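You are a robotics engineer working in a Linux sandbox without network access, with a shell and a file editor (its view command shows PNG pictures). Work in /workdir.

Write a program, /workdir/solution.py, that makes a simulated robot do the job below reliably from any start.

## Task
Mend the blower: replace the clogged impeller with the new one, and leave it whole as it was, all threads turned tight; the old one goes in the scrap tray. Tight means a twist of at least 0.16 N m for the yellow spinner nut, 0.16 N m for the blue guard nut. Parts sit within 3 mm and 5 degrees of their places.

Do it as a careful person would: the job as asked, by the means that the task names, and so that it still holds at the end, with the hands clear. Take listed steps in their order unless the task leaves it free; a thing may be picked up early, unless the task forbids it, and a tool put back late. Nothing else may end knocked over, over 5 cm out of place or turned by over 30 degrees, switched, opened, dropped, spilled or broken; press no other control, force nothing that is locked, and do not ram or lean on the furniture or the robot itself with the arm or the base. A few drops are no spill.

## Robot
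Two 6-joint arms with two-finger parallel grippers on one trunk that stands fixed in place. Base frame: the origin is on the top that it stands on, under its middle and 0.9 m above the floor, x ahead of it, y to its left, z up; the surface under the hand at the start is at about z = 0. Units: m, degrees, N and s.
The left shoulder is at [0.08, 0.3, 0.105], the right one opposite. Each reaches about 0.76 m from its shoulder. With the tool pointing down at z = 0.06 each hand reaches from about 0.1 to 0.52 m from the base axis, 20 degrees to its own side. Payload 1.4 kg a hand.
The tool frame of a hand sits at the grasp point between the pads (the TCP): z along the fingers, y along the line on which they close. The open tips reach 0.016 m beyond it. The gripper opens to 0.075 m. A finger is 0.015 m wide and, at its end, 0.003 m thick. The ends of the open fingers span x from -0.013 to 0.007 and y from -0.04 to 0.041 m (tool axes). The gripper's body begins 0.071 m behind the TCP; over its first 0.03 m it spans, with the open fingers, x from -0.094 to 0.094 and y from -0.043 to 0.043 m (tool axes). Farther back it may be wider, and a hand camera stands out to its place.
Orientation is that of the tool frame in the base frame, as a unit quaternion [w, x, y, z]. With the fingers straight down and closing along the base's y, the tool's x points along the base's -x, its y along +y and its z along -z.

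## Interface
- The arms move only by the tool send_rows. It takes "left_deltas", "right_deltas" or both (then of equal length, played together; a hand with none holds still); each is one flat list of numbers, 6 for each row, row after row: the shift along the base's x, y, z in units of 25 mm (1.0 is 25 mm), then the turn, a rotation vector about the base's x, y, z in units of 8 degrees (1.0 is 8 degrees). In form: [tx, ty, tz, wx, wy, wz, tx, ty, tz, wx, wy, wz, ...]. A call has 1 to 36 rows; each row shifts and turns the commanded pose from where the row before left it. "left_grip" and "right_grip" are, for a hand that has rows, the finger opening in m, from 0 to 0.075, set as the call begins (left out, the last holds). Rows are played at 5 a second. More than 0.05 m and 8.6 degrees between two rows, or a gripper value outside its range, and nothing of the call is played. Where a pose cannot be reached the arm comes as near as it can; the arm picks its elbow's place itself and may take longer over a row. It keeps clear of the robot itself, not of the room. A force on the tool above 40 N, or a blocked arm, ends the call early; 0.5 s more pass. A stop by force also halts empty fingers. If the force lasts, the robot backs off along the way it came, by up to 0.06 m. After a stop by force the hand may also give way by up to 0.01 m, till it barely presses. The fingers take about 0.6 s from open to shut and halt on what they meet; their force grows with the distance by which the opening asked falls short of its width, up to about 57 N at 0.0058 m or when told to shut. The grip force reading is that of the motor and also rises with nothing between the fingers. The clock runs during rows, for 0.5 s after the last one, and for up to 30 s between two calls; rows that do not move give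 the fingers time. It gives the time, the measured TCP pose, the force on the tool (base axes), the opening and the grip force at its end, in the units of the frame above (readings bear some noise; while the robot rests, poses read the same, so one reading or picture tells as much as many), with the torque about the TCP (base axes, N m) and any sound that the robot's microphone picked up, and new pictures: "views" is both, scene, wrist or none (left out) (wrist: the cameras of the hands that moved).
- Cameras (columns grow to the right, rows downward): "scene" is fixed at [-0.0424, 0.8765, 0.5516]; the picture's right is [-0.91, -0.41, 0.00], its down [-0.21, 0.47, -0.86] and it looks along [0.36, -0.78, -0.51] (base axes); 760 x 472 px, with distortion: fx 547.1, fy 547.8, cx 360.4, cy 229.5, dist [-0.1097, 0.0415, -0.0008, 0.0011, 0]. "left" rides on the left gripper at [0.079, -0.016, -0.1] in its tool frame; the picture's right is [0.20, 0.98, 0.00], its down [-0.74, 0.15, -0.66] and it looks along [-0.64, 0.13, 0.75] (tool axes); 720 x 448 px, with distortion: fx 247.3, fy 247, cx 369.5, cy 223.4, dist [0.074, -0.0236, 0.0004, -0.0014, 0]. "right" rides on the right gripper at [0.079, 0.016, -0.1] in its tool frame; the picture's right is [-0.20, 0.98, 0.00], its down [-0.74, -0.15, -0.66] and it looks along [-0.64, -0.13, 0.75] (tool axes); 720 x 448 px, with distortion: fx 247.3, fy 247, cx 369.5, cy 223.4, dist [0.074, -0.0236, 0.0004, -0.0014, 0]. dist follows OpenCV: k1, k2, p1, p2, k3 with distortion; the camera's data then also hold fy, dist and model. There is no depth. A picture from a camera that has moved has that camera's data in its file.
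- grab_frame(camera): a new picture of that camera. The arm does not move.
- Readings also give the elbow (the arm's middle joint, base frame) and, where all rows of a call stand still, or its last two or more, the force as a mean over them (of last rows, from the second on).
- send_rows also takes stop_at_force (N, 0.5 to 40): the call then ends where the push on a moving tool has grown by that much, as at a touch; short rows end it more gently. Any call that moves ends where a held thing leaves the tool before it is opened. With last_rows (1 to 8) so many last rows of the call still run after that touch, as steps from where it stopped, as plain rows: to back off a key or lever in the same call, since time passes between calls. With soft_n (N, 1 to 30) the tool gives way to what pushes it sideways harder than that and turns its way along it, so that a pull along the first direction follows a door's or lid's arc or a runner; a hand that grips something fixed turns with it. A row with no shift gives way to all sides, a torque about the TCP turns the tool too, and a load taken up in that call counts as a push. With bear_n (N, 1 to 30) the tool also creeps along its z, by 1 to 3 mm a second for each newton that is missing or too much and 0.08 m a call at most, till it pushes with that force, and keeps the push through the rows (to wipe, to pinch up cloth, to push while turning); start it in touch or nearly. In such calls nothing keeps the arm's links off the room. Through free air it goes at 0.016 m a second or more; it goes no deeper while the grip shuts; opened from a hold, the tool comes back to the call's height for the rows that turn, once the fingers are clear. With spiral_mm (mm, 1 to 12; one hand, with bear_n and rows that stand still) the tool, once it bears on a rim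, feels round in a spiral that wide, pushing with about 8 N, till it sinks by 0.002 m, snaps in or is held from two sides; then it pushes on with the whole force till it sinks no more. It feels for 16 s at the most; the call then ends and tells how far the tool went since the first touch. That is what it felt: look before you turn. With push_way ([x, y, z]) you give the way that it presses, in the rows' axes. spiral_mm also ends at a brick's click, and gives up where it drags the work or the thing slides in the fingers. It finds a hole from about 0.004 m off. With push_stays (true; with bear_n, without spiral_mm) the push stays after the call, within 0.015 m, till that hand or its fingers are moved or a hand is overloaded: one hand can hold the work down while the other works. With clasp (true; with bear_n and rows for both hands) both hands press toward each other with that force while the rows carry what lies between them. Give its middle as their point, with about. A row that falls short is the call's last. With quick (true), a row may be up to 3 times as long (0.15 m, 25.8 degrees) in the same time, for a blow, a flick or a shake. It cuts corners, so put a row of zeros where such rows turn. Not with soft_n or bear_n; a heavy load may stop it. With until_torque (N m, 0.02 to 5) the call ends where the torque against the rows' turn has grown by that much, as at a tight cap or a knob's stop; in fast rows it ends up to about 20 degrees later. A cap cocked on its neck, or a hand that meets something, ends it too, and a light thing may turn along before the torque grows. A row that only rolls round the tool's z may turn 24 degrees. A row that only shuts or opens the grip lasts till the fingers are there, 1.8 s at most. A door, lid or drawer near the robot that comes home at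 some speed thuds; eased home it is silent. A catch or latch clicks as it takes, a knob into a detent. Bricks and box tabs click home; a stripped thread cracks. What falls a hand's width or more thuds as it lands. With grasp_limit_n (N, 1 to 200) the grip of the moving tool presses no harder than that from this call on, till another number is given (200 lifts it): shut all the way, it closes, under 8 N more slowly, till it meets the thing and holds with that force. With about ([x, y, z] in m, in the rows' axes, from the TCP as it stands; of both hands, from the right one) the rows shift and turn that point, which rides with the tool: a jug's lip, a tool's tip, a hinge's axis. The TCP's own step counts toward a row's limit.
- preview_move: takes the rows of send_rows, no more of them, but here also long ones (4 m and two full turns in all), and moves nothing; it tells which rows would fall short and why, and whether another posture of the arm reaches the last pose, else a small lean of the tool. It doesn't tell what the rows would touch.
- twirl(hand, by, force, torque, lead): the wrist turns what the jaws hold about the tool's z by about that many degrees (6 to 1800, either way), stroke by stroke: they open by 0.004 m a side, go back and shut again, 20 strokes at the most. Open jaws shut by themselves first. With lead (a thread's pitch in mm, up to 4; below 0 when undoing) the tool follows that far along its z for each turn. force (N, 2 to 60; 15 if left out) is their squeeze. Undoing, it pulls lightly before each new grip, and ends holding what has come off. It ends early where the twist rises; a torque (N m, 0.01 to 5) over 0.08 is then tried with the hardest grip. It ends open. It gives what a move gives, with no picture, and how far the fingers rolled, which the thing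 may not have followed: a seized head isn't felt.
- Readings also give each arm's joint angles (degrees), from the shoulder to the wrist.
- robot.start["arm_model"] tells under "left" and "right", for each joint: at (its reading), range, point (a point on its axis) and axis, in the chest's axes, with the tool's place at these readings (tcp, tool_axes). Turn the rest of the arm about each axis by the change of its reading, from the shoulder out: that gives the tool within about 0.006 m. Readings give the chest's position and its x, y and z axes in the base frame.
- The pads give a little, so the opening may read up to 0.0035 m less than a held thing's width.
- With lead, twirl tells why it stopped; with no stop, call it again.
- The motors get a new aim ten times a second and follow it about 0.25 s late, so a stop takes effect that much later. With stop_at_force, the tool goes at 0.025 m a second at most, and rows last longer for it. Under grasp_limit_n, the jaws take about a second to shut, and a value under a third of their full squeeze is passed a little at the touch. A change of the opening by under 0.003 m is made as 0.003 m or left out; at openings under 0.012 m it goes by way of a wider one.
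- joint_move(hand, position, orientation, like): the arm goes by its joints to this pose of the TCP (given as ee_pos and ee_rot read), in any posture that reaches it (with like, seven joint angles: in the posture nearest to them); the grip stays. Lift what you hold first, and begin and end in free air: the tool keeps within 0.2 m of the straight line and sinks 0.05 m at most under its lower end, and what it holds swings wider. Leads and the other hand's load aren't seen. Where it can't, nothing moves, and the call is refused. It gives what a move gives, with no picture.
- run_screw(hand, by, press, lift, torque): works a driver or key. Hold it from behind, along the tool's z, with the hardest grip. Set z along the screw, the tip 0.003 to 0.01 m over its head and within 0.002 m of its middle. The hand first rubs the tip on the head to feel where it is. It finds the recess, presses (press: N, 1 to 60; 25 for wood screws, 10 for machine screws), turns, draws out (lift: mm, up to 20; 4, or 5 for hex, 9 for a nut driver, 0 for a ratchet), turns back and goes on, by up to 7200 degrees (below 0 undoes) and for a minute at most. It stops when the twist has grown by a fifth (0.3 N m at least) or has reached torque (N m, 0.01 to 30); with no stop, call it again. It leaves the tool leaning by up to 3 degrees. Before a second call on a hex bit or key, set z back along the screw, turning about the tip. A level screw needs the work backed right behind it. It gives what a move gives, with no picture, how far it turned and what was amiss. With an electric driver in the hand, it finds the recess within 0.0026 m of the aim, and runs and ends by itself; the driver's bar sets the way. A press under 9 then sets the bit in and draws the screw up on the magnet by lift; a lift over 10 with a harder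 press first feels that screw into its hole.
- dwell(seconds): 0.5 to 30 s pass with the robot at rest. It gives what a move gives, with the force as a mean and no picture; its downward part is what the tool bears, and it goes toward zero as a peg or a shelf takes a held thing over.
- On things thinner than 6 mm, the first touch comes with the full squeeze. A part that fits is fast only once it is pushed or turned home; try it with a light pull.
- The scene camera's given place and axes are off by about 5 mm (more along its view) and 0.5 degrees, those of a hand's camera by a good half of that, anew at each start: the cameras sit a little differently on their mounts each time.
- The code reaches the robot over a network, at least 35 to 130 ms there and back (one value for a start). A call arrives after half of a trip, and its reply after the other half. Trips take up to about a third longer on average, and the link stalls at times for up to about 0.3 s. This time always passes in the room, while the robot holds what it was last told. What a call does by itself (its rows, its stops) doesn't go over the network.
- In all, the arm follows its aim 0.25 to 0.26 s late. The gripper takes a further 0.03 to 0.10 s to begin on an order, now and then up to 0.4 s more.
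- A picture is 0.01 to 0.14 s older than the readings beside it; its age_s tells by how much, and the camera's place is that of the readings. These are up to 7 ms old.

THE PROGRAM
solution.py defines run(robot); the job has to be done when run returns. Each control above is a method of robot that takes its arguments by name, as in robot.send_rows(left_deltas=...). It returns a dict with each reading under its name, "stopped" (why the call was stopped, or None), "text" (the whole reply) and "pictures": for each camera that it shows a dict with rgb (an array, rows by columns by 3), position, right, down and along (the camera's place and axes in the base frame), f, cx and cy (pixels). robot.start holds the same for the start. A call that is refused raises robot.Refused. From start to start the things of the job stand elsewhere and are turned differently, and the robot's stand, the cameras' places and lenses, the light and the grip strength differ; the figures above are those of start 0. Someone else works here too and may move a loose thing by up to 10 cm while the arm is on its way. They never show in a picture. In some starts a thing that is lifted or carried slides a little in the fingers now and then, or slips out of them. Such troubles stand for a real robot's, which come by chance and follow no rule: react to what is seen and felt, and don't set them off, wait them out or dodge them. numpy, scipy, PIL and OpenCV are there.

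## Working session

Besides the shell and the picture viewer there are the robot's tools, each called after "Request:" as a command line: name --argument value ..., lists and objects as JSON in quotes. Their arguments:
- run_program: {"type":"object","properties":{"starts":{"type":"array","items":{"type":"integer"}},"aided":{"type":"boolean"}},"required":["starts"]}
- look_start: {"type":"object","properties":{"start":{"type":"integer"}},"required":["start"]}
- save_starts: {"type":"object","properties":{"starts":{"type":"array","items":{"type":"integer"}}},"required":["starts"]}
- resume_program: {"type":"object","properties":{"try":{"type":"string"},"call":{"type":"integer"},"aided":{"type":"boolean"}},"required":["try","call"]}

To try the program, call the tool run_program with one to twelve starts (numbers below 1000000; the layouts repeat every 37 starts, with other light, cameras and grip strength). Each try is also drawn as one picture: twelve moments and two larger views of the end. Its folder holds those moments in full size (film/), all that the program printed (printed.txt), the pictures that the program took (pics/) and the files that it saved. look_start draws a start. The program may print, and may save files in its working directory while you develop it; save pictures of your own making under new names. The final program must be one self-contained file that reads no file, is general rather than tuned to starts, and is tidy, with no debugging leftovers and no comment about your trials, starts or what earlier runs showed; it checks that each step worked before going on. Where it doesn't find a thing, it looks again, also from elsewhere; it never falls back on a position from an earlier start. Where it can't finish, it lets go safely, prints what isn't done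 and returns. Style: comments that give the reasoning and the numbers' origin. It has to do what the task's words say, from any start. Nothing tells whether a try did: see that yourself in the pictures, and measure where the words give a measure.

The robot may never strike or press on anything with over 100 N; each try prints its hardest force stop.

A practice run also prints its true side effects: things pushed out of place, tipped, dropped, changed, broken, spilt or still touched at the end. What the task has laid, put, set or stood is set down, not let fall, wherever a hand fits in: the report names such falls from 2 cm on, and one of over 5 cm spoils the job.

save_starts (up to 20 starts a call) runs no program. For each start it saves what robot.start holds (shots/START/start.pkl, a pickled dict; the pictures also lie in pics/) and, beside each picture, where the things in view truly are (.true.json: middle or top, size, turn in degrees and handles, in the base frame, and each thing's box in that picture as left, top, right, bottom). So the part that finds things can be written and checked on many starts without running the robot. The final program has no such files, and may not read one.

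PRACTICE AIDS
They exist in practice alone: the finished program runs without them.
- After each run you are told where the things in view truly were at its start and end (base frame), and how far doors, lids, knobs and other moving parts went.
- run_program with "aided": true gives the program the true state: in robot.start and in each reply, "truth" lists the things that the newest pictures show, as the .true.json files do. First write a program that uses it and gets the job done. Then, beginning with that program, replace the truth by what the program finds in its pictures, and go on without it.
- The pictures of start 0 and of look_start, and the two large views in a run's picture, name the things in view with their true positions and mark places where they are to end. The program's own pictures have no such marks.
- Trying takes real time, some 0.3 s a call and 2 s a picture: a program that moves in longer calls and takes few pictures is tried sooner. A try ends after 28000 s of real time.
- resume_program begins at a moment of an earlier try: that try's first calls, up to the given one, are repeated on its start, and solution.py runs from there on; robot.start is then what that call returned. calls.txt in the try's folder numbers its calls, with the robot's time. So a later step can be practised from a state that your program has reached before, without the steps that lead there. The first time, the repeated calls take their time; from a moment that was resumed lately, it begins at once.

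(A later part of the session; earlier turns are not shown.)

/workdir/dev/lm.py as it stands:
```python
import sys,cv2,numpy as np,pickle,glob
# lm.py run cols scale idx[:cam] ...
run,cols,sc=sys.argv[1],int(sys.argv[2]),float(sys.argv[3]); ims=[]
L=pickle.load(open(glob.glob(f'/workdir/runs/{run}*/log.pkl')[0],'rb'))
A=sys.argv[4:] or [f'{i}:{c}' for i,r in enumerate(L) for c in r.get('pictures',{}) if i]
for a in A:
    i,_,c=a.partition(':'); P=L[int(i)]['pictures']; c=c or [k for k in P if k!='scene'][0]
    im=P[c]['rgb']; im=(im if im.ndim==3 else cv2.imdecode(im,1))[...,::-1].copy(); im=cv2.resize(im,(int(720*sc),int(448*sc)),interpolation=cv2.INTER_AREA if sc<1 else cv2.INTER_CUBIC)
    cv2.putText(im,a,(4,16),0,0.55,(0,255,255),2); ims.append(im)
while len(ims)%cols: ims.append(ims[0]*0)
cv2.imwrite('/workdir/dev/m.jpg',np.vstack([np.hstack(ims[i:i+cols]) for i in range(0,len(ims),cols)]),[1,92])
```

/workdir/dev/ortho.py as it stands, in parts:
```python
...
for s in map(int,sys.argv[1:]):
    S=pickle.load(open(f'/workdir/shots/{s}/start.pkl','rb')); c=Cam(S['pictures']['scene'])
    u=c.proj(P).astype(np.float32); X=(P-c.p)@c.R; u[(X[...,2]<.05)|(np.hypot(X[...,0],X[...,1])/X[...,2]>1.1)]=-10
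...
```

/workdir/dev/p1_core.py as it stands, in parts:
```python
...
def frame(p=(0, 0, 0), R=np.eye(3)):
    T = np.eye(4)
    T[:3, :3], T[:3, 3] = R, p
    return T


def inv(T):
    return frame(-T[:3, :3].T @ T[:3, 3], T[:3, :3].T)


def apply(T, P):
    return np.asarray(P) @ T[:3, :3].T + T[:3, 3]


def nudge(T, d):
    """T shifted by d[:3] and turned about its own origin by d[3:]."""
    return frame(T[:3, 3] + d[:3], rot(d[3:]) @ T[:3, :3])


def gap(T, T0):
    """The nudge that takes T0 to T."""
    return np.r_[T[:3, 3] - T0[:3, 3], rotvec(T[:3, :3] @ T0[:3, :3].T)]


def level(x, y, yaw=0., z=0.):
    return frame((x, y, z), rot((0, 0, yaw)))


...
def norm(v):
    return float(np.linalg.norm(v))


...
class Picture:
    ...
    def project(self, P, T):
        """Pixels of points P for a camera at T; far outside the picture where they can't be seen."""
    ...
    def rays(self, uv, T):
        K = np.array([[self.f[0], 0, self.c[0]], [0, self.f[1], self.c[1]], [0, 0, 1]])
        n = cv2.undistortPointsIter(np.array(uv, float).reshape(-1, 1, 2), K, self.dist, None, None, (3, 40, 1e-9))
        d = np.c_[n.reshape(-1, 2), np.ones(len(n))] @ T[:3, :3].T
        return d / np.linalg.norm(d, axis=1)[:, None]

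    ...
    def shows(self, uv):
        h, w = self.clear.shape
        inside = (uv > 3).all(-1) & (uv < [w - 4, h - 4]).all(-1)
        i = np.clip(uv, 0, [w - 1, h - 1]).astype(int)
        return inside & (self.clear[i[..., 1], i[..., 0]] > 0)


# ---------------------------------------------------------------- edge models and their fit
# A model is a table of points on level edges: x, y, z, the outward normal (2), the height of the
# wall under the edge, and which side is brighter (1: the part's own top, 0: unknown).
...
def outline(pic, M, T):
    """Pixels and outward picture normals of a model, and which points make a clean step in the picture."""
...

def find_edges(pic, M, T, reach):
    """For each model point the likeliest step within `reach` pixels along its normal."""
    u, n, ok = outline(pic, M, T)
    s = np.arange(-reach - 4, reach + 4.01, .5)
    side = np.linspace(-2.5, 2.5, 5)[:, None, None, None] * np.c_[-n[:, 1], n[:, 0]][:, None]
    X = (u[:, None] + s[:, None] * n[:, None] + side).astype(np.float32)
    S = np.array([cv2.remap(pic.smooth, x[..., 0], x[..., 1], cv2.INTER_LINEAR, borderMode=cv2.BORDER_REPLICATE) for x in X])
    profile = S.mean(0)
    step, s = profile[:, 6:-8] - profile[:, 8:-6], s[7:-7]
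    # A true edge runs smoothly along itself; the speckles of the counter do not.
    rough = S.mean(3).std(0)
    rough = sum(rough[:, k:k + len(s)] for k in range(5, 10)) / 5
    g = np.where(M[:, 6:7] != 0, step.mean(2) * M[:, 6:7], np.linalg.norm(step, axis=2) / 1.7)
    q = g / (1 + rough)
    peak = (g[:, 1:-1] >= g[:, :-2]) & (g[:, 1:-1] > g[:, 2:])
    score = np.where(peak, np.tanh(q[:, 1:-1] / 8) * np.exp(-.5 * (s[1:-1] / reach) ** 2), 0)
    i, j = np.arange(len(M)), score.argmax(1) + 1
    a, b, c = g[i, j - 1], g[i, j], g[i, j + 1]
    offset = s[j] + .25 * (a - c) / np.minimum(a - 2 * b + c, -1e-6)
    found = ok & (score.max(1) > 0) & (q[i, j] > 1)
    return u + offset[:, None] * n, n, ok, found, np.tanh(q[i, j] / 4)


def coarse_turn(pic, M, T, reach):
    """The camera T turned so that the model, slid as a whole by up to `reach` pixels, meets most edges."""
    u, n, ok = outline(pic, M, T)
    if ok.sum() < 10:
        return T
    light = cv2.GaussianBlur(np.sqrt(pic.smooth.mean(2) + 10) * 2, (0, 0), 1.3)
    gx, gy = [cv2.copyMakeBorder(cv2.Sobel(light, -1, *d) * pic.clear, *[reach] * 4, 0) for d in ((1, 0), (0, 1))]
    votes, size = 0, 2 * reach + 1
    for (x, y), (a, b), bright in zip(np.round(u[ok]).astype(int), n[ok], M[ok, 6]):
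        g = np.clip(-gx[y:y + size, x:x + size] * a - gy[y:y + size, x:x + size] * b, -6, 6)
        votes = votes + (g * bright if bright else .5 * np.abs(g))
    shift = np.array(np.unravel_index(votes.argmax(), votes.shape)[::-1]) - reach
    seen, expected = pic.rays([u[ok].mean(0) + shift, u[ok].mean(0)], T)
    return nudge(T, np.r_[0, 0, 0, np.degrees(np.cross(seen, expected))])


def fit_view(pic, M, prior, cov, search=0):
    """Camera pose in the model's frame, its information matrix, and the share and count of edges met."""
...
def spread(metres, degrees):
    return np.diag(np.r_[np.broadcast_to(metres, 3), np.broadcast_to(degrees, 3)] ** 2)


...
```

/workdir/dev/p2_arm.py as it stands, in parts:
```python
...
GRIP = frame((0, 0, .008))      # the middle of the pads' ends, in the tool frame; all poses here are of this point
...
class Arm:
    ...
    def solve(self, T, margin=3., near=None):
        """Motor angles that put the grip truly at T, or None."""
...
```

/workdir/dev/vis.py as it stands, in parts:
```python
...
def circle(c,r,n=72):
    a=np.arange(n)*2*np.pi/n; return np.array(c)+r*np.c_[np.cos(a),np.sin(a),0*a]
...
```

```bash
cd /workdir; python3 dev/lm.py 008_start4 2 1.2 169 170 174 178 55 153; cd runs;  f(){ sed -e 's/  */ /g' -e "s/'blue g', //g" | cut -c1-170; }; grep -e 'pull' -e stop -e Refus -e ' at G' 008_start0/notes.txt 008_start3/notes.txt -h | f | head -24; f < 008_start23/notes.txt | grep -v creep | sed -n '9,20p'; f < 008_start23/notes.txt | grep '^#' | tail -12
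```

```text
#11 t=29 at G [223.3 196.4 133.1] yaw -153 miss [ 0.5 -0.3 0.1 0.1 0.1 -0.2] F [ 0.5 -0.3 1.3] M [ 0. -0.01 0. ] w 44.1/0 
#36 t=78 pull G [224.2 197.5 141.1] yaw 93 miss [ 1.3 0.9 -2.6 0.3 0.3 -0.3] F [ 2.9 -2.8 -13. ] M [-0.13 0.35 -0.02] w 24.1/56 
#37 t=79 pull2 G [212.2 199.7 151. ] yaw 94 miss [-10.6 3.1 -4.7 0.9 3.2 0.6] F [ 2.1 -2. -13.1] M [-0.29 0.64 0.01] w 23.8/55 
#55 t=115 at G [347.4 44.8 133. ] yaw -120 miss [-0.1 -0.6 -0. -0.1 -0.2 -0.2] F [-1.9 1.7 -1.4] M [0.01 0.02 0.05] w 44.1/0 
#87 t=172 pull G [345.2 44.9 143.1] yaw 36 miss [-2.3 -0.5 -0.5 -0.3 0.4 -0.7] F [-1.7 1.2 -0.6] M [ 0.01 0.02 -0.02] w 0.0/42 
#88 t=173 pull2 G [345.8 45.4 153.6] yaw 36 miss [-1.7 -0. -2. 0.3 0.4 -0.4] F [ 1.4 -2.3 0.5] M [0.06 0.02 0.02] w 0.0/43 
#139 t=262 yellow G [285.6 122.4 130. ] yaw -39 miss [-0.1 0.3 0.5 -0.1 -0.2 0.1] F [ 1. -1. 8.] M [ 0.13 -0.04 0.02] w 39.4/0 stops so far: 1, the hardest at 59 N
#140 t=264 shut G [286.5 125.7 130.2] yaw -38 miss [ 0.9 3.6 0.7 0.2 -0.4 0.5] F [ 0.8 -0.1 8. ] M [ 0.09 -0.01 0.02] w 0.0/39 stops so far: 1, the hardest at 59 N
#141 t=265 creep 4 G [286.7 125. 130.6] yaw -38 miss [-0.3 0.8 -2.1 -0.2 0. 0.2] F [-0.8 -0.5 4.9] M [0.06 0.01 0.01] w 0.3/1 stopped in row 2 (left hand): the force on t
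#142 t=266 creep 4 G [286.7 125.2 130.4] yaw -37 miss [-0.3 0.8 -2.1 -0.2 0. 0.1] F [-2.2 0.9 7.2] M [0.01 0.02 0.02] w 0.3/1 stopped in row 2 (left hand): the force on t
Refused: row 1 steps farther than a row can; nothing moved
#8 t=26 at G [280.1 60.9 133. ] yaw -125 miss [ 0.4 0.3 0. -0. -0.1 0.2] F [-1.6 1. 0.2] M [ 0. -0.02 0.02] w 44.1/0 
#39 t=82 pull G [280. 59.9 141.1] yaw 36 miss [ 0.3 -0.7 -2.6 0.2 0.3 -0.3] F [ -1.2 -0.2 -10.4] M [-0.09 0.09 0.03] w 24.6/54 
#40 t=83 pull2 G [276. 66.4 151.3] yaw 36 miss [-3.7 5.8 -4.4 2. 1.4 -0. ] F [ 1.7 -2.1 -10.2] M [ 0.21 0.38 -0.07] w 24.4/54 
#60 t=119 at G [387.6 219.6 133.4] yaw -92 miss [ 0.2 0.3 0.4 -0.2 -0.4 0.1] F [-1.8 0.8 -0.8] M [ 0.01 -0.01 -0.03] w 43.8/0 
#91 t=176 pull G [388.4 218.6 138.4] yaw 64 miss [ 1. -0.7 -5.2 -0.3 0.7 -0.3] F [ -3.8 -0.7 -13.1] M [-0.18 -0.22 -0.03] w 24.6/54 
#97 t=185 pull G [388.7 218.2 138.8] yaw 63 miss [ 1.3 -1.1 -5.2 -0. 0.5 -0.7] F [ -3.7 0. -12.9] M [-0.01 -0.23 -0.11] w 23.2/55 
#102 t=193 pull G [388.4 218.3 139.5] yaw 64 miss [ 1. -1. -5. -0. 0.2 -0.5] F [ -3.2 0.2 -13.2] M [-0.02 -0.18 0.02] w 24.6/55 
#107 t=201 pull G [388.5 218.3 140.4] yaw 64 miss [ 1.1 -1. -4.5 0.2 0.3 -0.5] F [ -2.4 0.6 -12.6] M [ 0.04 -0.09 0. ] w 23.2/53 
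#112 t=210 pull G [388.6 218.1 140.8] yaw 64 miss [ 1.2 -1.1 -4.6 0.1 0.6 -0.5] F [ -4.7 0. -13.5] M [ 0. -0.2 -0.01] w 24.6/55 
#117 t=218 pull G [389.3 218.3 140.9] yaw 64 miss [ 1.9 -1. -4.9 0.5 0.2 -0.5] F [ -1.9 0.8 -12.8] M [ 0.02 -0.03 -0.06] w 23.2/55 
#122 t=227 pull G [389.3 218.6 141.7] yaw 64 miss [ 1.9 -0.7 -4.5 0. 0.4 -0.6] F [ -2.2 -0.7 -13.3] M [ 0.05 -0.07 0.05] w 24.6/55 
#127 t=235 pull G [387.4 219.4 146.4] yaw 64 miss [ 0. 0.1 -0.2 0. 0.1 -0.3] F [-0.9 -0.6 -2.1] M [ 0.01 -0.03 -0.02] w 23.2/55 
#5 t=18 errors [ 0.1626 0.2243 0.8486 5.1621 1.8315 -1.6046 -0.0012 0. 0.0004 0.0057 0.0005 -0.0001 -0.0687 0.033 -0.0409]
#6 t=20 obs r ok share 0.79 n 207 chi 1 [-1.4 1.2 0.1 0.2 -0. -0. ] [ 0.3792 -0.1282 -101.0006]
#6 t=20 plan 0 -105.89270898602089 134.1072910139791
#8 t=27 at G [ 360.6 -224.4 132.9] yaw -106 miss [ 0.1 0. -0.1 -0.1 -0.1 0.1] F [1.3 0.1 1.4] M [-0.01 0.01 0. ] w 43.9/0 
#9 t=28 shut G [ 360. -224.2 132.7] yaw -106 miss [-0.5 0.2 -0.3 -0.1 0.1 0.2] F [-0.3 0.2 -0.2] M [-0.01 0.05 -0.04] w 24.8/55 
#20 t=45 turned 240 G [ 360.4 -224.5 134. ] yaw 134 miss [-0. -0.1 1. -0.1 -0.2 0.1] F [3. 2.4 5. ] M [-0.18 0.47 -0.03] w 24.8/55 
#21 t=48 back G [ 360.4 -225.1 133.3] yaw -106 miss [-0.1 -0.7 -0.4 -0.1 0.2 0.1] F [ 1. -0.1 2.1] M [0. 0. 0.01] w 43.6/0 
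#22 t=49 shut G [ 359.9 -224.7 133.5] yaw -106 miss [-0.6 -0.3 -0.2 -0.1 0.5 0.2] F [-2.5 -0.6 -0.2] M [ 0.21 -0.45 -0.06] w 23.1/55 
#23 t=52 turned 480 G [ 360. -224.3 134.3] yaw 134 miss [-0.5 0.1 0.6 0.1 0.1 0.1] F [1.2 1.2 5.5] M [-0.01 0.37 -0.02] w 23.1/55 
#24 t=55 back G [ 360.7 -224.9 134.3] yaw -106 miss [ 0.2 -0.4 -0.1 0. 0.3 -0.1] F [ 2.5 -0.2 2. ] M [-0.03 0.02 0.01] w 44.2/0 
#25 t=56 shut G [ 360. -224.8 134.2] yaw -106 miss [-0.5 -0.4 -0.1 -0.1 0.4 -0.1] F [ 0.5 -0.2 0.8] M [-0.04 -0.18 0. ] w 24.4/55 
#26 t=59 turned 720 G [ 360.2 -223.5 135.4] yaw 134 miss [-0.2 0.9 1. 0.2 -0.1 -0.1] F [3.4 2.6 4.1] M [-0.11 0.58 -0.05] w 24.4/54 
#78 t=158 creep G [402. -27.6 132.7] yaw -29 miss [ 4.2 3.2 -0.3 0.2 -0.8 -1.7] F [2.7 2.8 0.8] M [ 0.12 -0.18 0.02] w 23.1/55 
#79 t=159 creep G [400.9 -28.2 133. ] yaw -25 miss [ 3.1 2.6 0. 0.4 -0.7 -1.9] F [4.2 4. 0.4] M [ 0.01 -0.02 0.01] w 23.1/55 
#80 t=160 creep G [400.3 -28.5 132.6] yaw -21 miss [ 2.5 2.2 -0.4 0.4 -0.5 -1.6] F [-0.1 0.5 0.3] M [ 0.06 -0.14 -0.02] w 23.1/55 
#81 t=162 creep G [399.7 -28.1 132.8] yaw -17 miss [ 1.9 2.6 -0.2 0.4 -0.3 -1.6] F [4.4 4.2 1.2] M [-0.01 -0.03 0. ] w 23.1/55 
#82 t=163 creep G [399.3 -27.4 132.9] yaw -13 miss [ 1.5 3.3 -0.1 0.4 -0.3 -1.4] F [2.6 1.7 0.2] M [-0.04 0.07 -0.05] w 23.1/55 
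#83 t=164 creep G [398.9 -26.9 133. ] yaw -9 miss [ 1.1 3.8 0. 0.3 -0.1 -1.2] F [1.2 1.1 0.1] M [ 0.01 -0.06 -0.02] w 23.1/55 
#84 t=166 creep G [398.1 -28.2 133.1] yaw -5 miss [ 0.3 2.5 0.1 0.3 -0.2 -1.2] F [6.1 5.9 2. ] M [-0.11 0.12 0.01] w 23.1/55 
#85 t=167 creep G [398. -28. 133.] yaw -1 miss [ 0.3 2.7 -0. 0.2 0. -1.5] F [0.6 1.3 0.2] M [ 0.08 0.01 -0.03] w 22.8/55 
#86 t=169 turned 162 G [401.3 -21.8 133.3] yaw 119 miss [ 3.6 8.9 0.3 2.1 -0.9 -3.5] F [-5.6 -4.2 2.3] M [ 0.62 -0.1 -0.04] w 23.1/55 
#87 t=170 back G [403.3 -19.3 133.4] yaw 119 miss [-14.6 -14.6 -1.8 -3.4 3.4 -0.3] F [-1.4 -1.2 -1.5] M [ 0.03 -0.07 -0.01] w 44.2/0 right hand out of reach, approached a
#91 t=174 shut G [402.3 -21.6 129.2] yaw 118 miss [-15.7 -17. -5.9 -2.5 1.8 -0.5] F [-1.4 -2.4 16. ] M [-0.16 0.66 -0.05] w 23.8/55 
#91 t=174 Traceback (most recent call last):
```

View /workdir/dev/m.jpg

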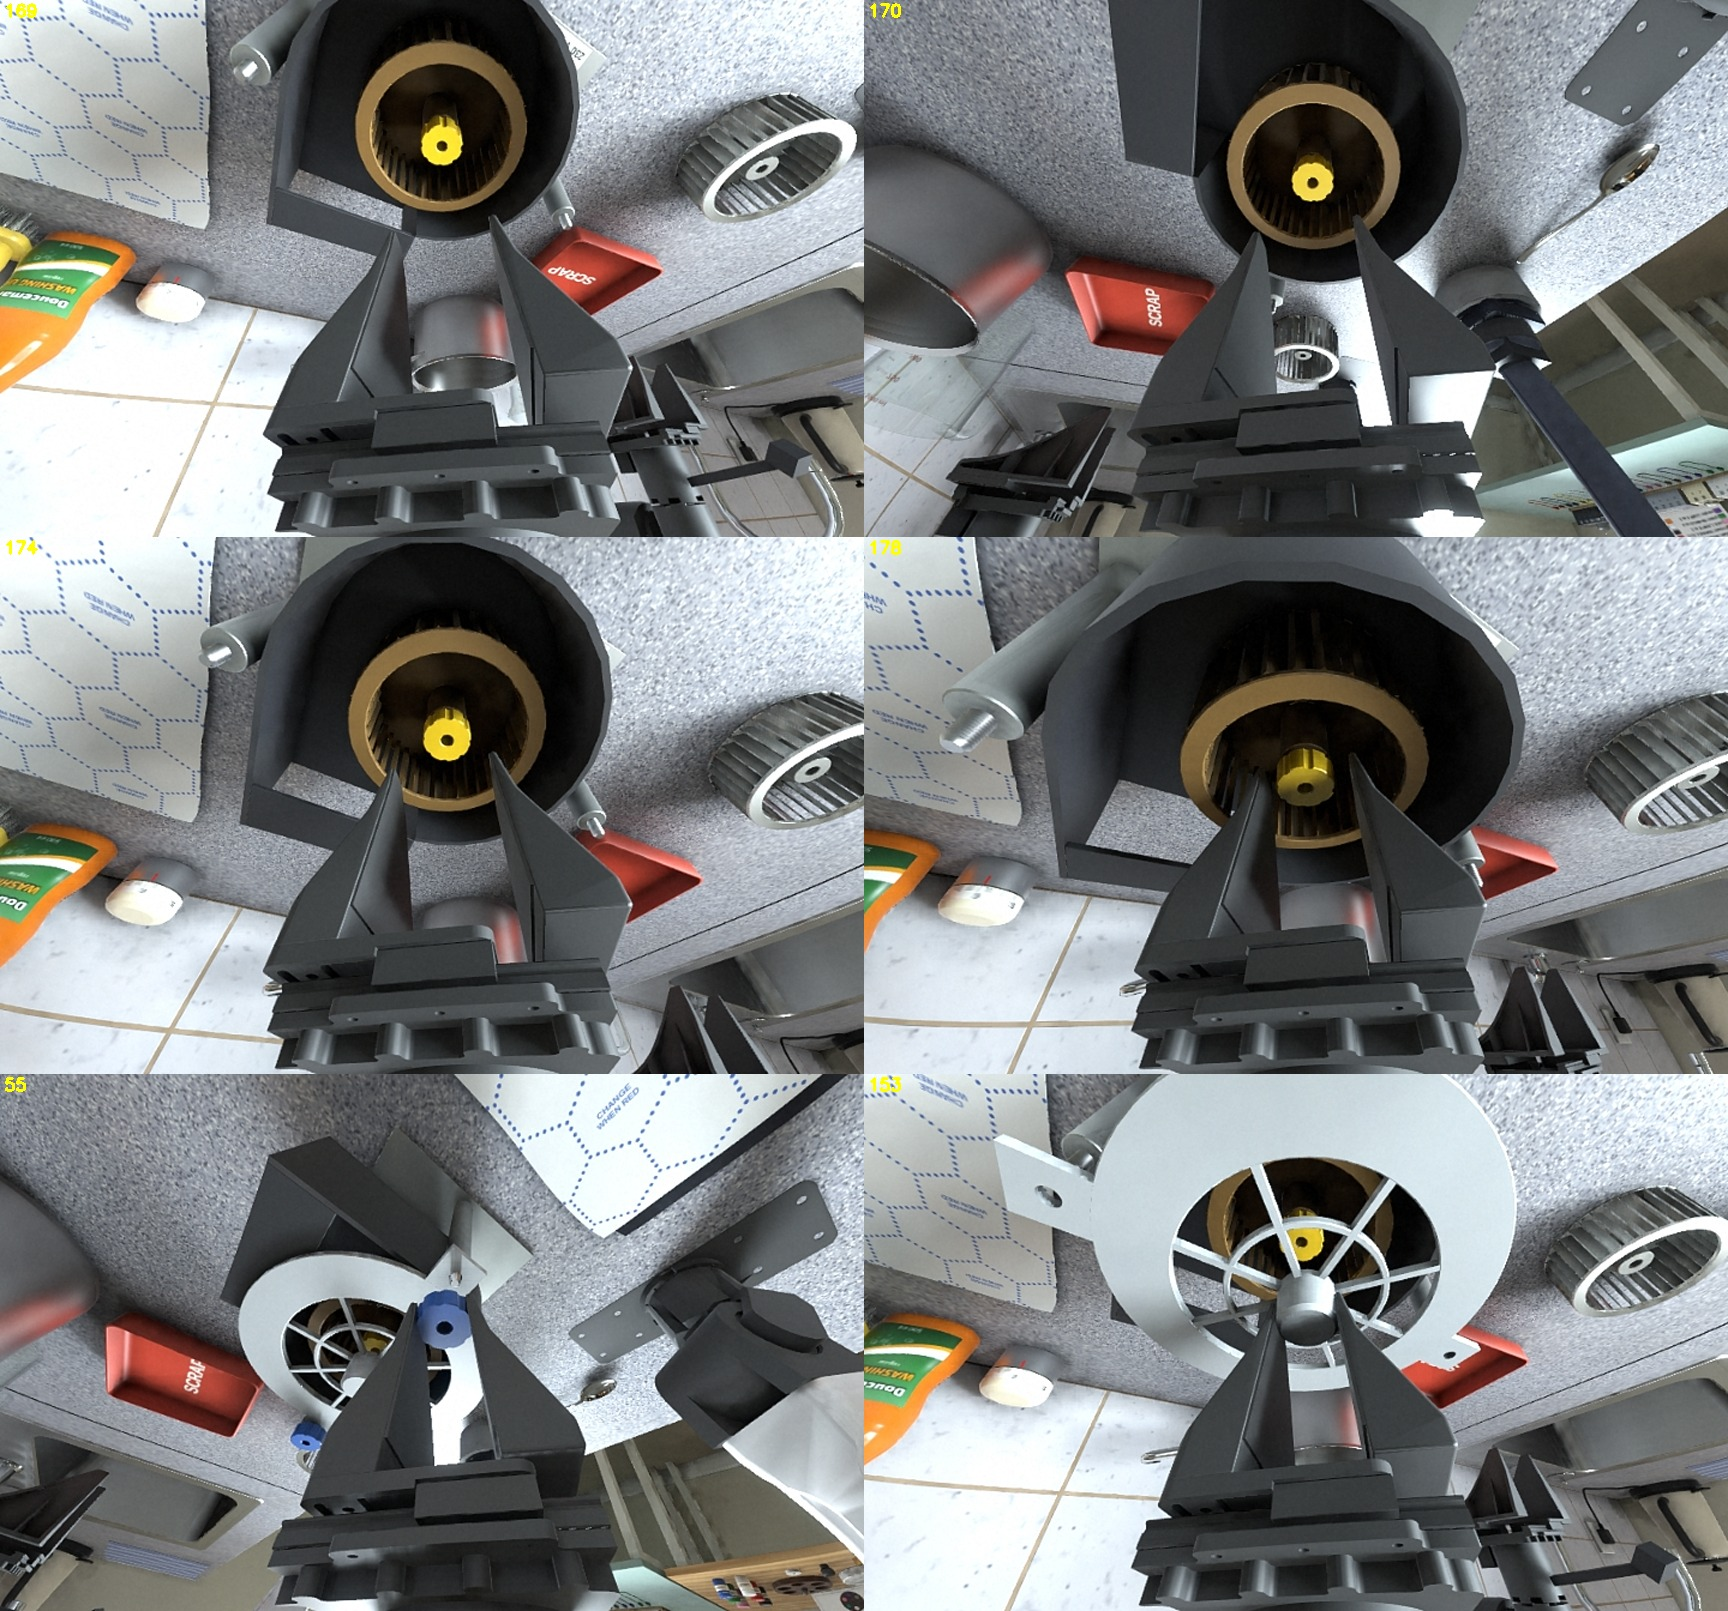

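```bash
cd /workdir/dev; cat > ana.py <<'E'
import sys,pickle,glob,numpy as np,cv2,importlib.util,io,os
np.set_printoptions(linewidth=200,suppress=True,precision=2)
src=''.join(open(f).read() for f in sorted(glob.glob('/workdir/dev/p[0-9]_*.py')))
exec(src,globals())
def load(run):
    L=pickle.load(open(glob.glob(f'/workdir/runs/{run}/log.pkl')[0],'rb'))
    return L
def pic(r,side=None):
    side=side or r['dbg']['side']; d=dict(r['pictures'][side])
    if d['rgb'].ndim!=3: d['rgb']=cv2.imdecode(d['rgb'],1)
    return Picture(d)
def cam(r):
    d=r['dbg']; return d['pose']@inv(GRIP)@nudge(d['mount'],d['errors'][9:])
def blower(L,i):
    for r in L[i::-1]:
        if 'fits' in r: return level(*r['fits'][-1][2][30:33])
def overlay(p,M,T,sc=2,im=None,col=(0,255,0),only=True):
    if im is None: im=cv2.resize(p.rgb[...,::-1],None,fx=sc,fy=sc,interpolation=cv2.INTER_CUBIC)
    if M.shape[1]>3: u,n,ok=outline(p,M,T)
    else: u=p.project(M,T); ok=np.ones(len(u),bool)
    for v,o in zip(u,ok):
        if np.abs(v).max()<3000 and (o or not only): cv2.circle(im,tuple(np.round(((v+0.5)*sc-0.5)*8).astype(int)),8,col if o else (0,0,255),-1,cv2.LINE_AA,3)
    return im
def top(p,T,z,half=.125,res=.0003,c=(0,0)):
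    a=np.arange(-half,half,res); X,Y=np.meshgrid(a+c[0],-a+c[1]); u=p.project(np.stack([X,Y,X*0+z],-1),T).astype(np.float32)
    return cv2.remap(p.rgb[...,::-1],u[...,0],u[...,1],cv2.INTER_CUBIC)
def gam(im,g=.55): return (255*(im/255.)**g).astype(np.uint8)
def sheet(ims,cols,name='m.jpg'):
    ims=list(ims)
    while len(ims)%cols: ims.append(ims[0]*0)
    cv2.imwrite('/workdir/dev/'+name,np.vstack([np.hstack(ims[i:i+cols]) for i in range(0,len(ims),cols)]),[1,92])
E
cat > t.py <<'E'
from ana import *
L=load('008_start23')
for i in (75,76,85,86,87): d=L[i]['dbg']; print(i,d['q'],d['aim'],d['bias'])
print([l for l in L[87]['text'].split('\n') if 'reach' in l])
L=load('008_start4'); ims=[]
for i in (169,170,171,174):
    im=gam(top(pic(L[i]),inv(blower(L,i))@cam(L[i]),.116,res=.00033))
    for x in np.arange(-.12,.121,.02):
        for y in np.arange(-.12,.121,.02): cv2.circle(im,(int((x+.125)/.00033),int((.125-y)/.00033)),2,(0,255,0) if abs(x)+abs(y)>.001 else (0,0,255),-1)
    ims.append(im)
sheet(ims,2)
E
python3 t.py
```

```text
75 [38.01 33.55 54.73 81.66 98.51 78.03] [37.9  33.29 55.1  83.21 97.9  78.73] [-0.02  0.19 -0.31  4.9   0.32  0.2 ]
76 [37.86 33.48 54.89 81.33 98.26 76.03] [37.93 33.29 55.11 82.53 97.73 74.71] [-0.02  0.19 -0.31  4.9   0.32  0.2 ]
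85 [38.71 33.78 54.46 77.74 94.37 40.83] [38.55 33.3  55.23 77.36 94.3  39.14] [-0.02  0.19 -0.31  4.9   0.32  0.2 ]
86 [ 41.65  33.12  55.28  81.06  77.5  -75.57] [ 41.47  33.33  55.02  83.85  78.27 -79.39] [-0.02  0.19 -0.31  4.9   0.32  0.2 ]
87 [ 41.66  33.38  54.87  80.6   77.37 -75.15] [37.9  33.33 54.93 83.35 97.9  78.73] [-0.02  0.19 -0.31  4.9   0.32  0.2 ]
["right hand out of reach, approached as far as the arm can: row 1 (row 1: the arm can't take that pose from this posture; short by 0.0 m and 6.0 degrees)"]
```

View /workdir/dev/m.jpg

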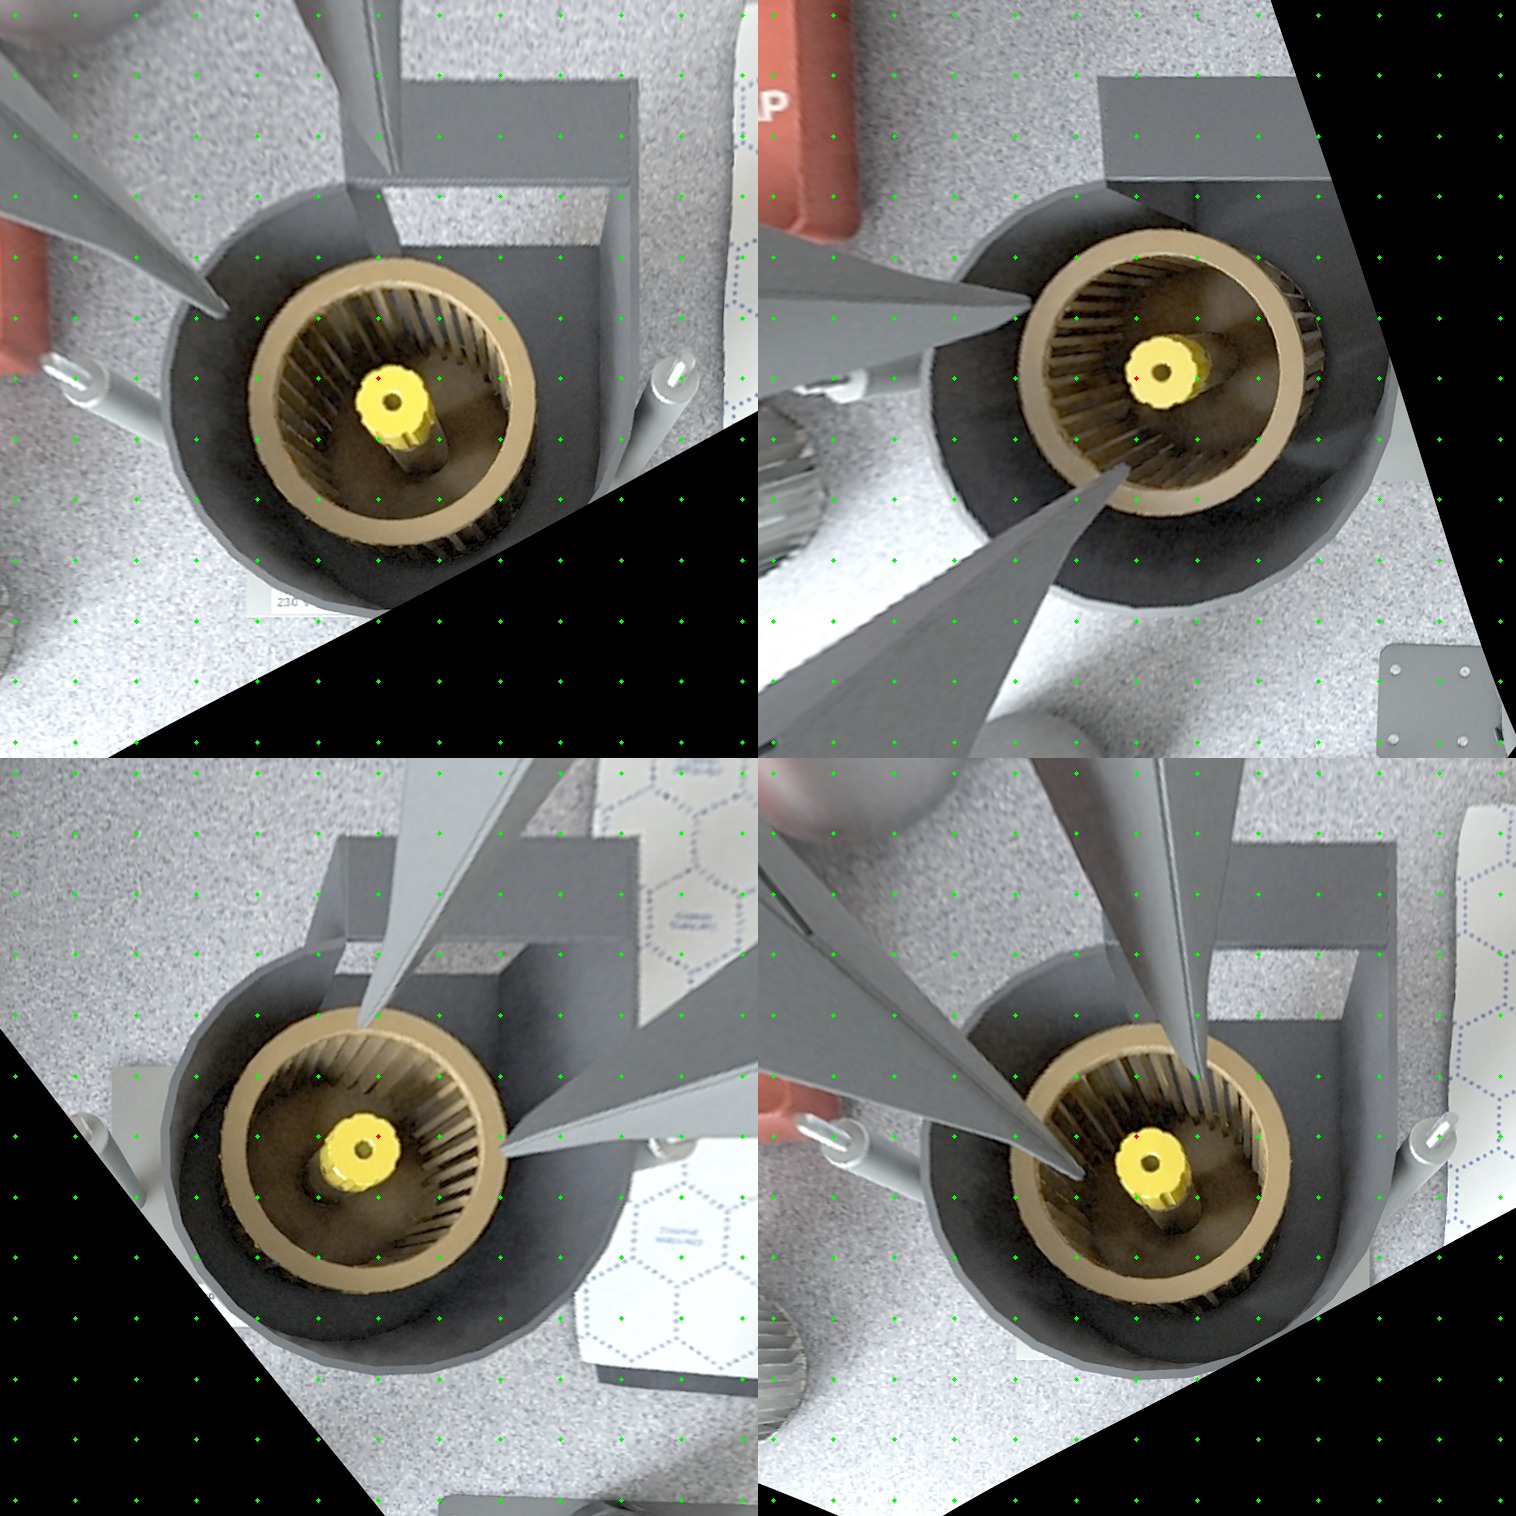

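```bash
cd /workdir/dev; python3 - <<'E'
s=open('p1_core.py').read()
a=s.index("# A model is a table"); b=s.index("def find_edges(")
s=s[:a]+'''# A model is a table of points on edges: place (3), outward normal (3), direction (3), the height of
# the wall under the edge, and whether the part is known to be the brighter side (1) or not (0).

def path(P, wall=0., bright=0, out=None):
    """The middles of the legs of a line of points; outward is to its right unless given."""
    P = np.array(P, float)
    along = np.diff(P, axis=0)
    along /= np.linalg.norm(along, axis=1)[:, None]
    out = np.cross(along, (0, 0, 1)) if out is None else np.broadcast_to(out, along.shape)
    return np.c_[(P[1:] + P[:-1]) / 2, out, along, np.full(len(along), wall), np.full(len(along), bright)]


def edge(a, b, n, **kind):
    return path(np.linspace(a, b, n + 1), **kind)


def circle(r, z, n):
    a = np.linspace(0, 2 * np.pi, n + 1)
    return np.c_[r * np.cos(a), r * np.sin(a), np.full(n + 1, z)]


def ring(r, z, n, out=1, **kind):
    return path(circle(r / np.cos(np.pi / n), z, n)[::out], **kind)


def placed(M, T):
    return np.c_[apply(T, M[:, :3]), M[:, 3:6] @ T[:3, :3].T, M[:, 6:9] @ T[:3, :3].T, M[:, 9:]]


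def outline(pic, M, T):
    """Pixels and outward picture normals of a model, and which points make a clean step in the picture."""
    P = M[:, :3]
    u = pic.project(P, T)
    t = pic.project(P + M[:, 6:9] * 1e-4, T) - u
    n = np.c_[t[:, 1], -t[:, 0]] / (np.linalg.norm(t, axis=1)[:, None] + 1e-12)
    n *= np.sign(((pic.project(P + M[:, 3:6] * 1e-4, T) - u) * n).sum(1))[:, None]
    wall = ((pic.project(P - M[:, 9:10] * [0, 0, 1], T) - u) * n).sum(1)
    return u, n, pic.shows(u) & (wall < 1)       # where the wall shows, it has the colour of the top


'''+s[b:]
s=s.replace("M[:, 6:7] != 0, step.mean(2) * M[:, 6:7]","M[:, 10:] != 0, step.mean(2) * M[:, 10:]").replace("M[ok, 6]):","M[ok, 10]):")
open('p1_core.py','w').write(s)
E
cat > p3_parts.py <<'E'


# ---------------------------------------------------------------- the parts (measured in pictures of them)

STUD = .098         # each guard stud lies this far from the shaft, along the blower's x


def guard_model():
    parts = [ring(.087, .120, 120, wall=.004), ring(.060, .120, 96, -1, wall=.004, bright=1),
             ring(.036, .120, 32, -1, wall=.003, bright=1), ring(.039, .120, 32, wall=.003, bright=1),
             ring(.012, .140, 24, wall=.02)]
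    for a, b in ((.017, .033), (.042, .057)):
        spoke = np.vstack([edge((a, -.0018, .12), (b, -.0018, .12), 4, wall=.003, bright=1),
                           edge((b, .0018, .12), (a, .0018, .12), 4, wall=.003, bright=1)])
        parts += [placed(spoke, level(0, 0, 45 * k)) for k in range(8)]
    return np.vstack(parts)


GUARD = guard_model()
E
cat > t.py <<'E'
from ana import *
ims=[]
for s,h in((0,'left'),(7,'right')):
    S=pickle.load(open(f'/workdir/shots/{s}/start.pkl','rb')); p=pic(S,h)
    T=inv(frame(S[h+'_ee_pos'],Rotation.from_quat(np.roll(S[h+'_ee_rot'],-1)).as_matrix()))@p.T
    im=gam(overlay(p,np.array([[x,y*sg,z] for sg in(-1,1) for x,y,z in[(.007,.0375,.016),(.007,.0405,.016),(-.002,.0375,.016),(.007,.0375,-.05),(.007,.06,-.05),(-.065,.0375,-.05),(.007,.0375,-.02),(-.035,.0375,-.02)]]),T,sc=2.6),.7)
    for x in range(200,600,50):
        for y in range(150,448,50): cv2.putText(im,f'.{x},{y}',(int(x*2.6)-2,int(y*2.6)+1),0,.4,(0,255,255))
    ims.append(im[400:,400:1600])
sheet(ims,1)
E
python3 t.py
```

```text
(no output)
```

View /workdir/dev/m.jpg

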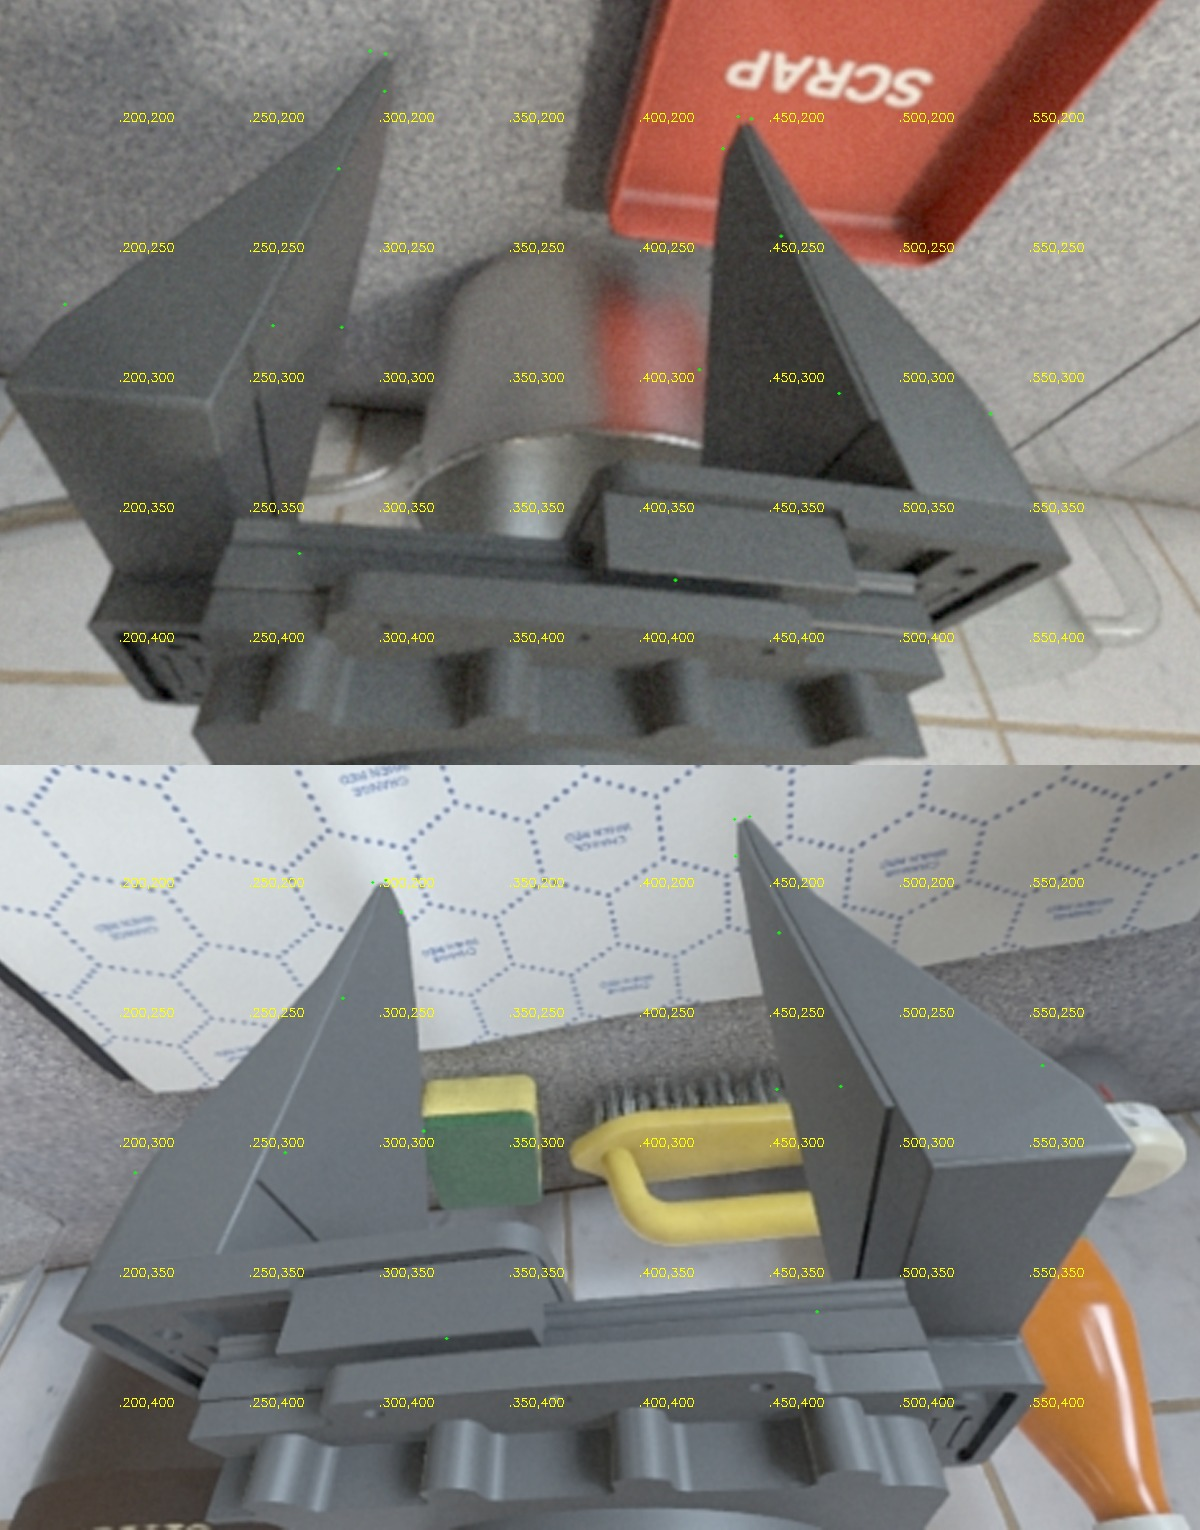

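```bash
cd /workdir/dev; cat > t.py <<'E'
from ana import *
from scipy.optimize import least_squares
def get(s,h):
    S=pickle.load(open(f'/workdir/shots/{s}/start.pkl','rb')); p=pic(S,h)
    return p,inv(frame(S[h+'_ee_pos'],Rotation.from_quat(np.roll(S[h+'_ee_rot'],-1)).as_matrix()))@p.T
p,T=get(7,'right'); px=lambda a:np.array([(a[0]+400)/2.6,(a[1]-365)/2.6])
def tri(a,b): return least_squares(lambda x:np.r_[p.project(x*[1,-1,1],T)-px(a),p.project(x,T)-px(b)],[0,.04,0],x_scale=.01).x
V=np.array([tri((385,882),(745,820)),tri((322,978),(825,905)),tri((180,1140),(1090,1090)),tri((405,915),(738,858)),[-.05,.0375,-.035]]); print(V*1000)
d=p.rays([px((832,1280))],T)[0]; V[4]=T[:3,3]+d*(.0375-T[1,3])/d[1]; V[3,1]=.0375; V[0,1]=.0375+.002
def model(V):
    A,K,S,B,C=V; A0=np.array([A[0],.0375,A[2]]); out=[]
    for sg in(-1,1):
        m=np.array([1,sg,1])
        out+=[edge(A*m,K*m,10,out=(0,sg,0)),edge(K*m,S*m,16,out=(0,sg,0))[1:-2],edge(A0*m,B*m,4,out=(0,-sg,0)),edge(B*m,C*m,24,out=(0,-sg,0))[:-3]]
    return np.vstack(out)
D=[[*get(s,h),h] for s in range(40) for h in('left','right')]
for d in D: d.append(d[1])
cov=spread(.0025,.3); V0=V.copy()
for it in range(6):
    M=model(V); H=np.eye(15)/.004**2; H[10,10]=H[13,13]=1e10; b=H@(V-V0).ravel(); Q=[]
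    for d in D:
        p,T0,h,T=d; T,_,sh,n=fit_view(p,M,T0,cov,20); d[3]=T; Q.append(np.r_[gap(T,T0)*[1e3,1e3,1e3,1,1,1],sh])
        if sh<(.5 if it>1 else .2): continue
        e,n,vis,ok,w=find_edges(p,M,T,3)
        f=lambda x,v:((p.project(model(v)[ok,:3],nudge(T,x))-e[ok])*n[ok]).sum(1)
        r=f(np.zeros(6),V); hh=np.diag([1e-5]*3+[1e-2]*3)
        A=np.array([(f(x,V)-r)/x.sum() for x in hh]).T; B=np.array([(f(np.zeros(6),V+x.reshape(5,3))-r)/1e-5 for x in np.eye(15)*1e-5]).T
        W=np.sqrt(2*w[ok]/(1+r**2)**2)[:,None]; Lc=np.sqrt(np.linalg.inv(cov))
        A=np.vstack([A*W,Lc]); B=np.vstack([B*W,np.zeros((6,15))]); r=np.r_[r*W[:,0],Lc@gap(T,T0)]
        B=B-A@np.linalg.lstsq(A,B,rcond=None)[0]; H+=B.T@B; b+=B.T@r
    V=V-np.linalg.solve(H,b).reshape(5,3); Q=np.array(Q)
    print(Q.mean(0),Q.std(0),np.sort(Q[:,6])[:5])
print(np.round(V,4).tolist()); print(Q[0::2].mean(0),Q[1::2].mean(0))
for s in(0,1,2,3,4,5,6,9,23): print(s,Q[2*s+(s in(2,4,5,6,23))])
sheet([gam(overlay(D[k][0],model(V),D[k][3],2.4),.7)[380:860,400:1400] for k in list(np.argsort(Q[:,6])[[0,1,40,70]])],2)
E
python3 t.py
```

```text
[[  1.39  41.26  23.46]
 [ -1.44  49.61  -4.77]
 [-34.41  91.54 -22.57]
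 [ -7.08  39.26  21.5 ]
 [-50.    37.5  -35.  ]]
[-0.07  0.27  0.2   0.   -0.05 -0.02  0.32] [2.99 2.03 1.91 0.18 0.1  0.14 0.04] [0.19 0.22 0.23 0.25 0.25]
[ 0.09  0.21  0.27 -0.01 -0.04 -0.02  0.35] [2.68 1.91 1.96 0.14 0.09 0.1  0.05] [0.24 0.26 0.26 0.28 0.29]
[-0.18  0.21  0.24 -0.01 -0.04 -0.01  0.38] [2.56 1.89 2.01 0.12 0.08 0.1  0.05] [0.24 0.28 0.3  0.31 0.32]
[ 0.8   0.27  1.31 -0.01 -0.01 -0.02  0.36] [2.63 1.95 2.3  0.17 0.09 0.13 0.05] [0.24 0.26 0.26 0.26 0.27]
[ 1.14  0.25  1.19 -0.01  0.   -0.02  0.37] [2.49 1.95 2.17 0.17 0.08 0.13 0.05] [0.27 0.28 0.28 0.29 0.29]
[ 1.17  0.2   1.12 -0.    0.   -0.02  0.38] [2.53 1.92 2.03 0.17 0.09 0.13 0.05] [0.27 0.28 0.29 0.29 0.3 ]
[[0.0037, 0.0401, 0.0231], [0.0012, 0.0475, -0.0022], [-0.0345, 0.0914, -0.0227], [-0.0053, 0.0375, 0.0226], [-0.0406, 0.0375, -0.0539]]
[ 1.42 -0.02  0.19 -0.13 -0.    0.08  0.38] [ 0.92  0.42  2.05  0.12  0.01 -0.12  0.38]
0 [ 3.97 -1.44  0.8   0.    0.11  0.04  0.34]
1 [ 1.42 -0.79 -0.35 -0.09 -0.01  0.08  0.43]
2 [ 3.4   2.4   1.44  0.08  0.09 -0.16  0.29]
3 [ 1.15 -0.53 -2.79 -0.19 -0.07  0.11  0.39]
4 [-1.93  1.19  4.8   0.16 -0.05 -0.2   0.42]
5 [-1.26  1.02  3.27  0.11 -0.05 -0.12  0.38]
6 [ 1.08 -0.55  1.23  0.27 -0.02 -0.2   0.41]
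9 [ 2.26  0.83  3.22 -0.06  0.08 -0.04  0.3 ]
23 [ 4.07  2.24  4.25 -0.05  0.15 -0.02  0.33]
```

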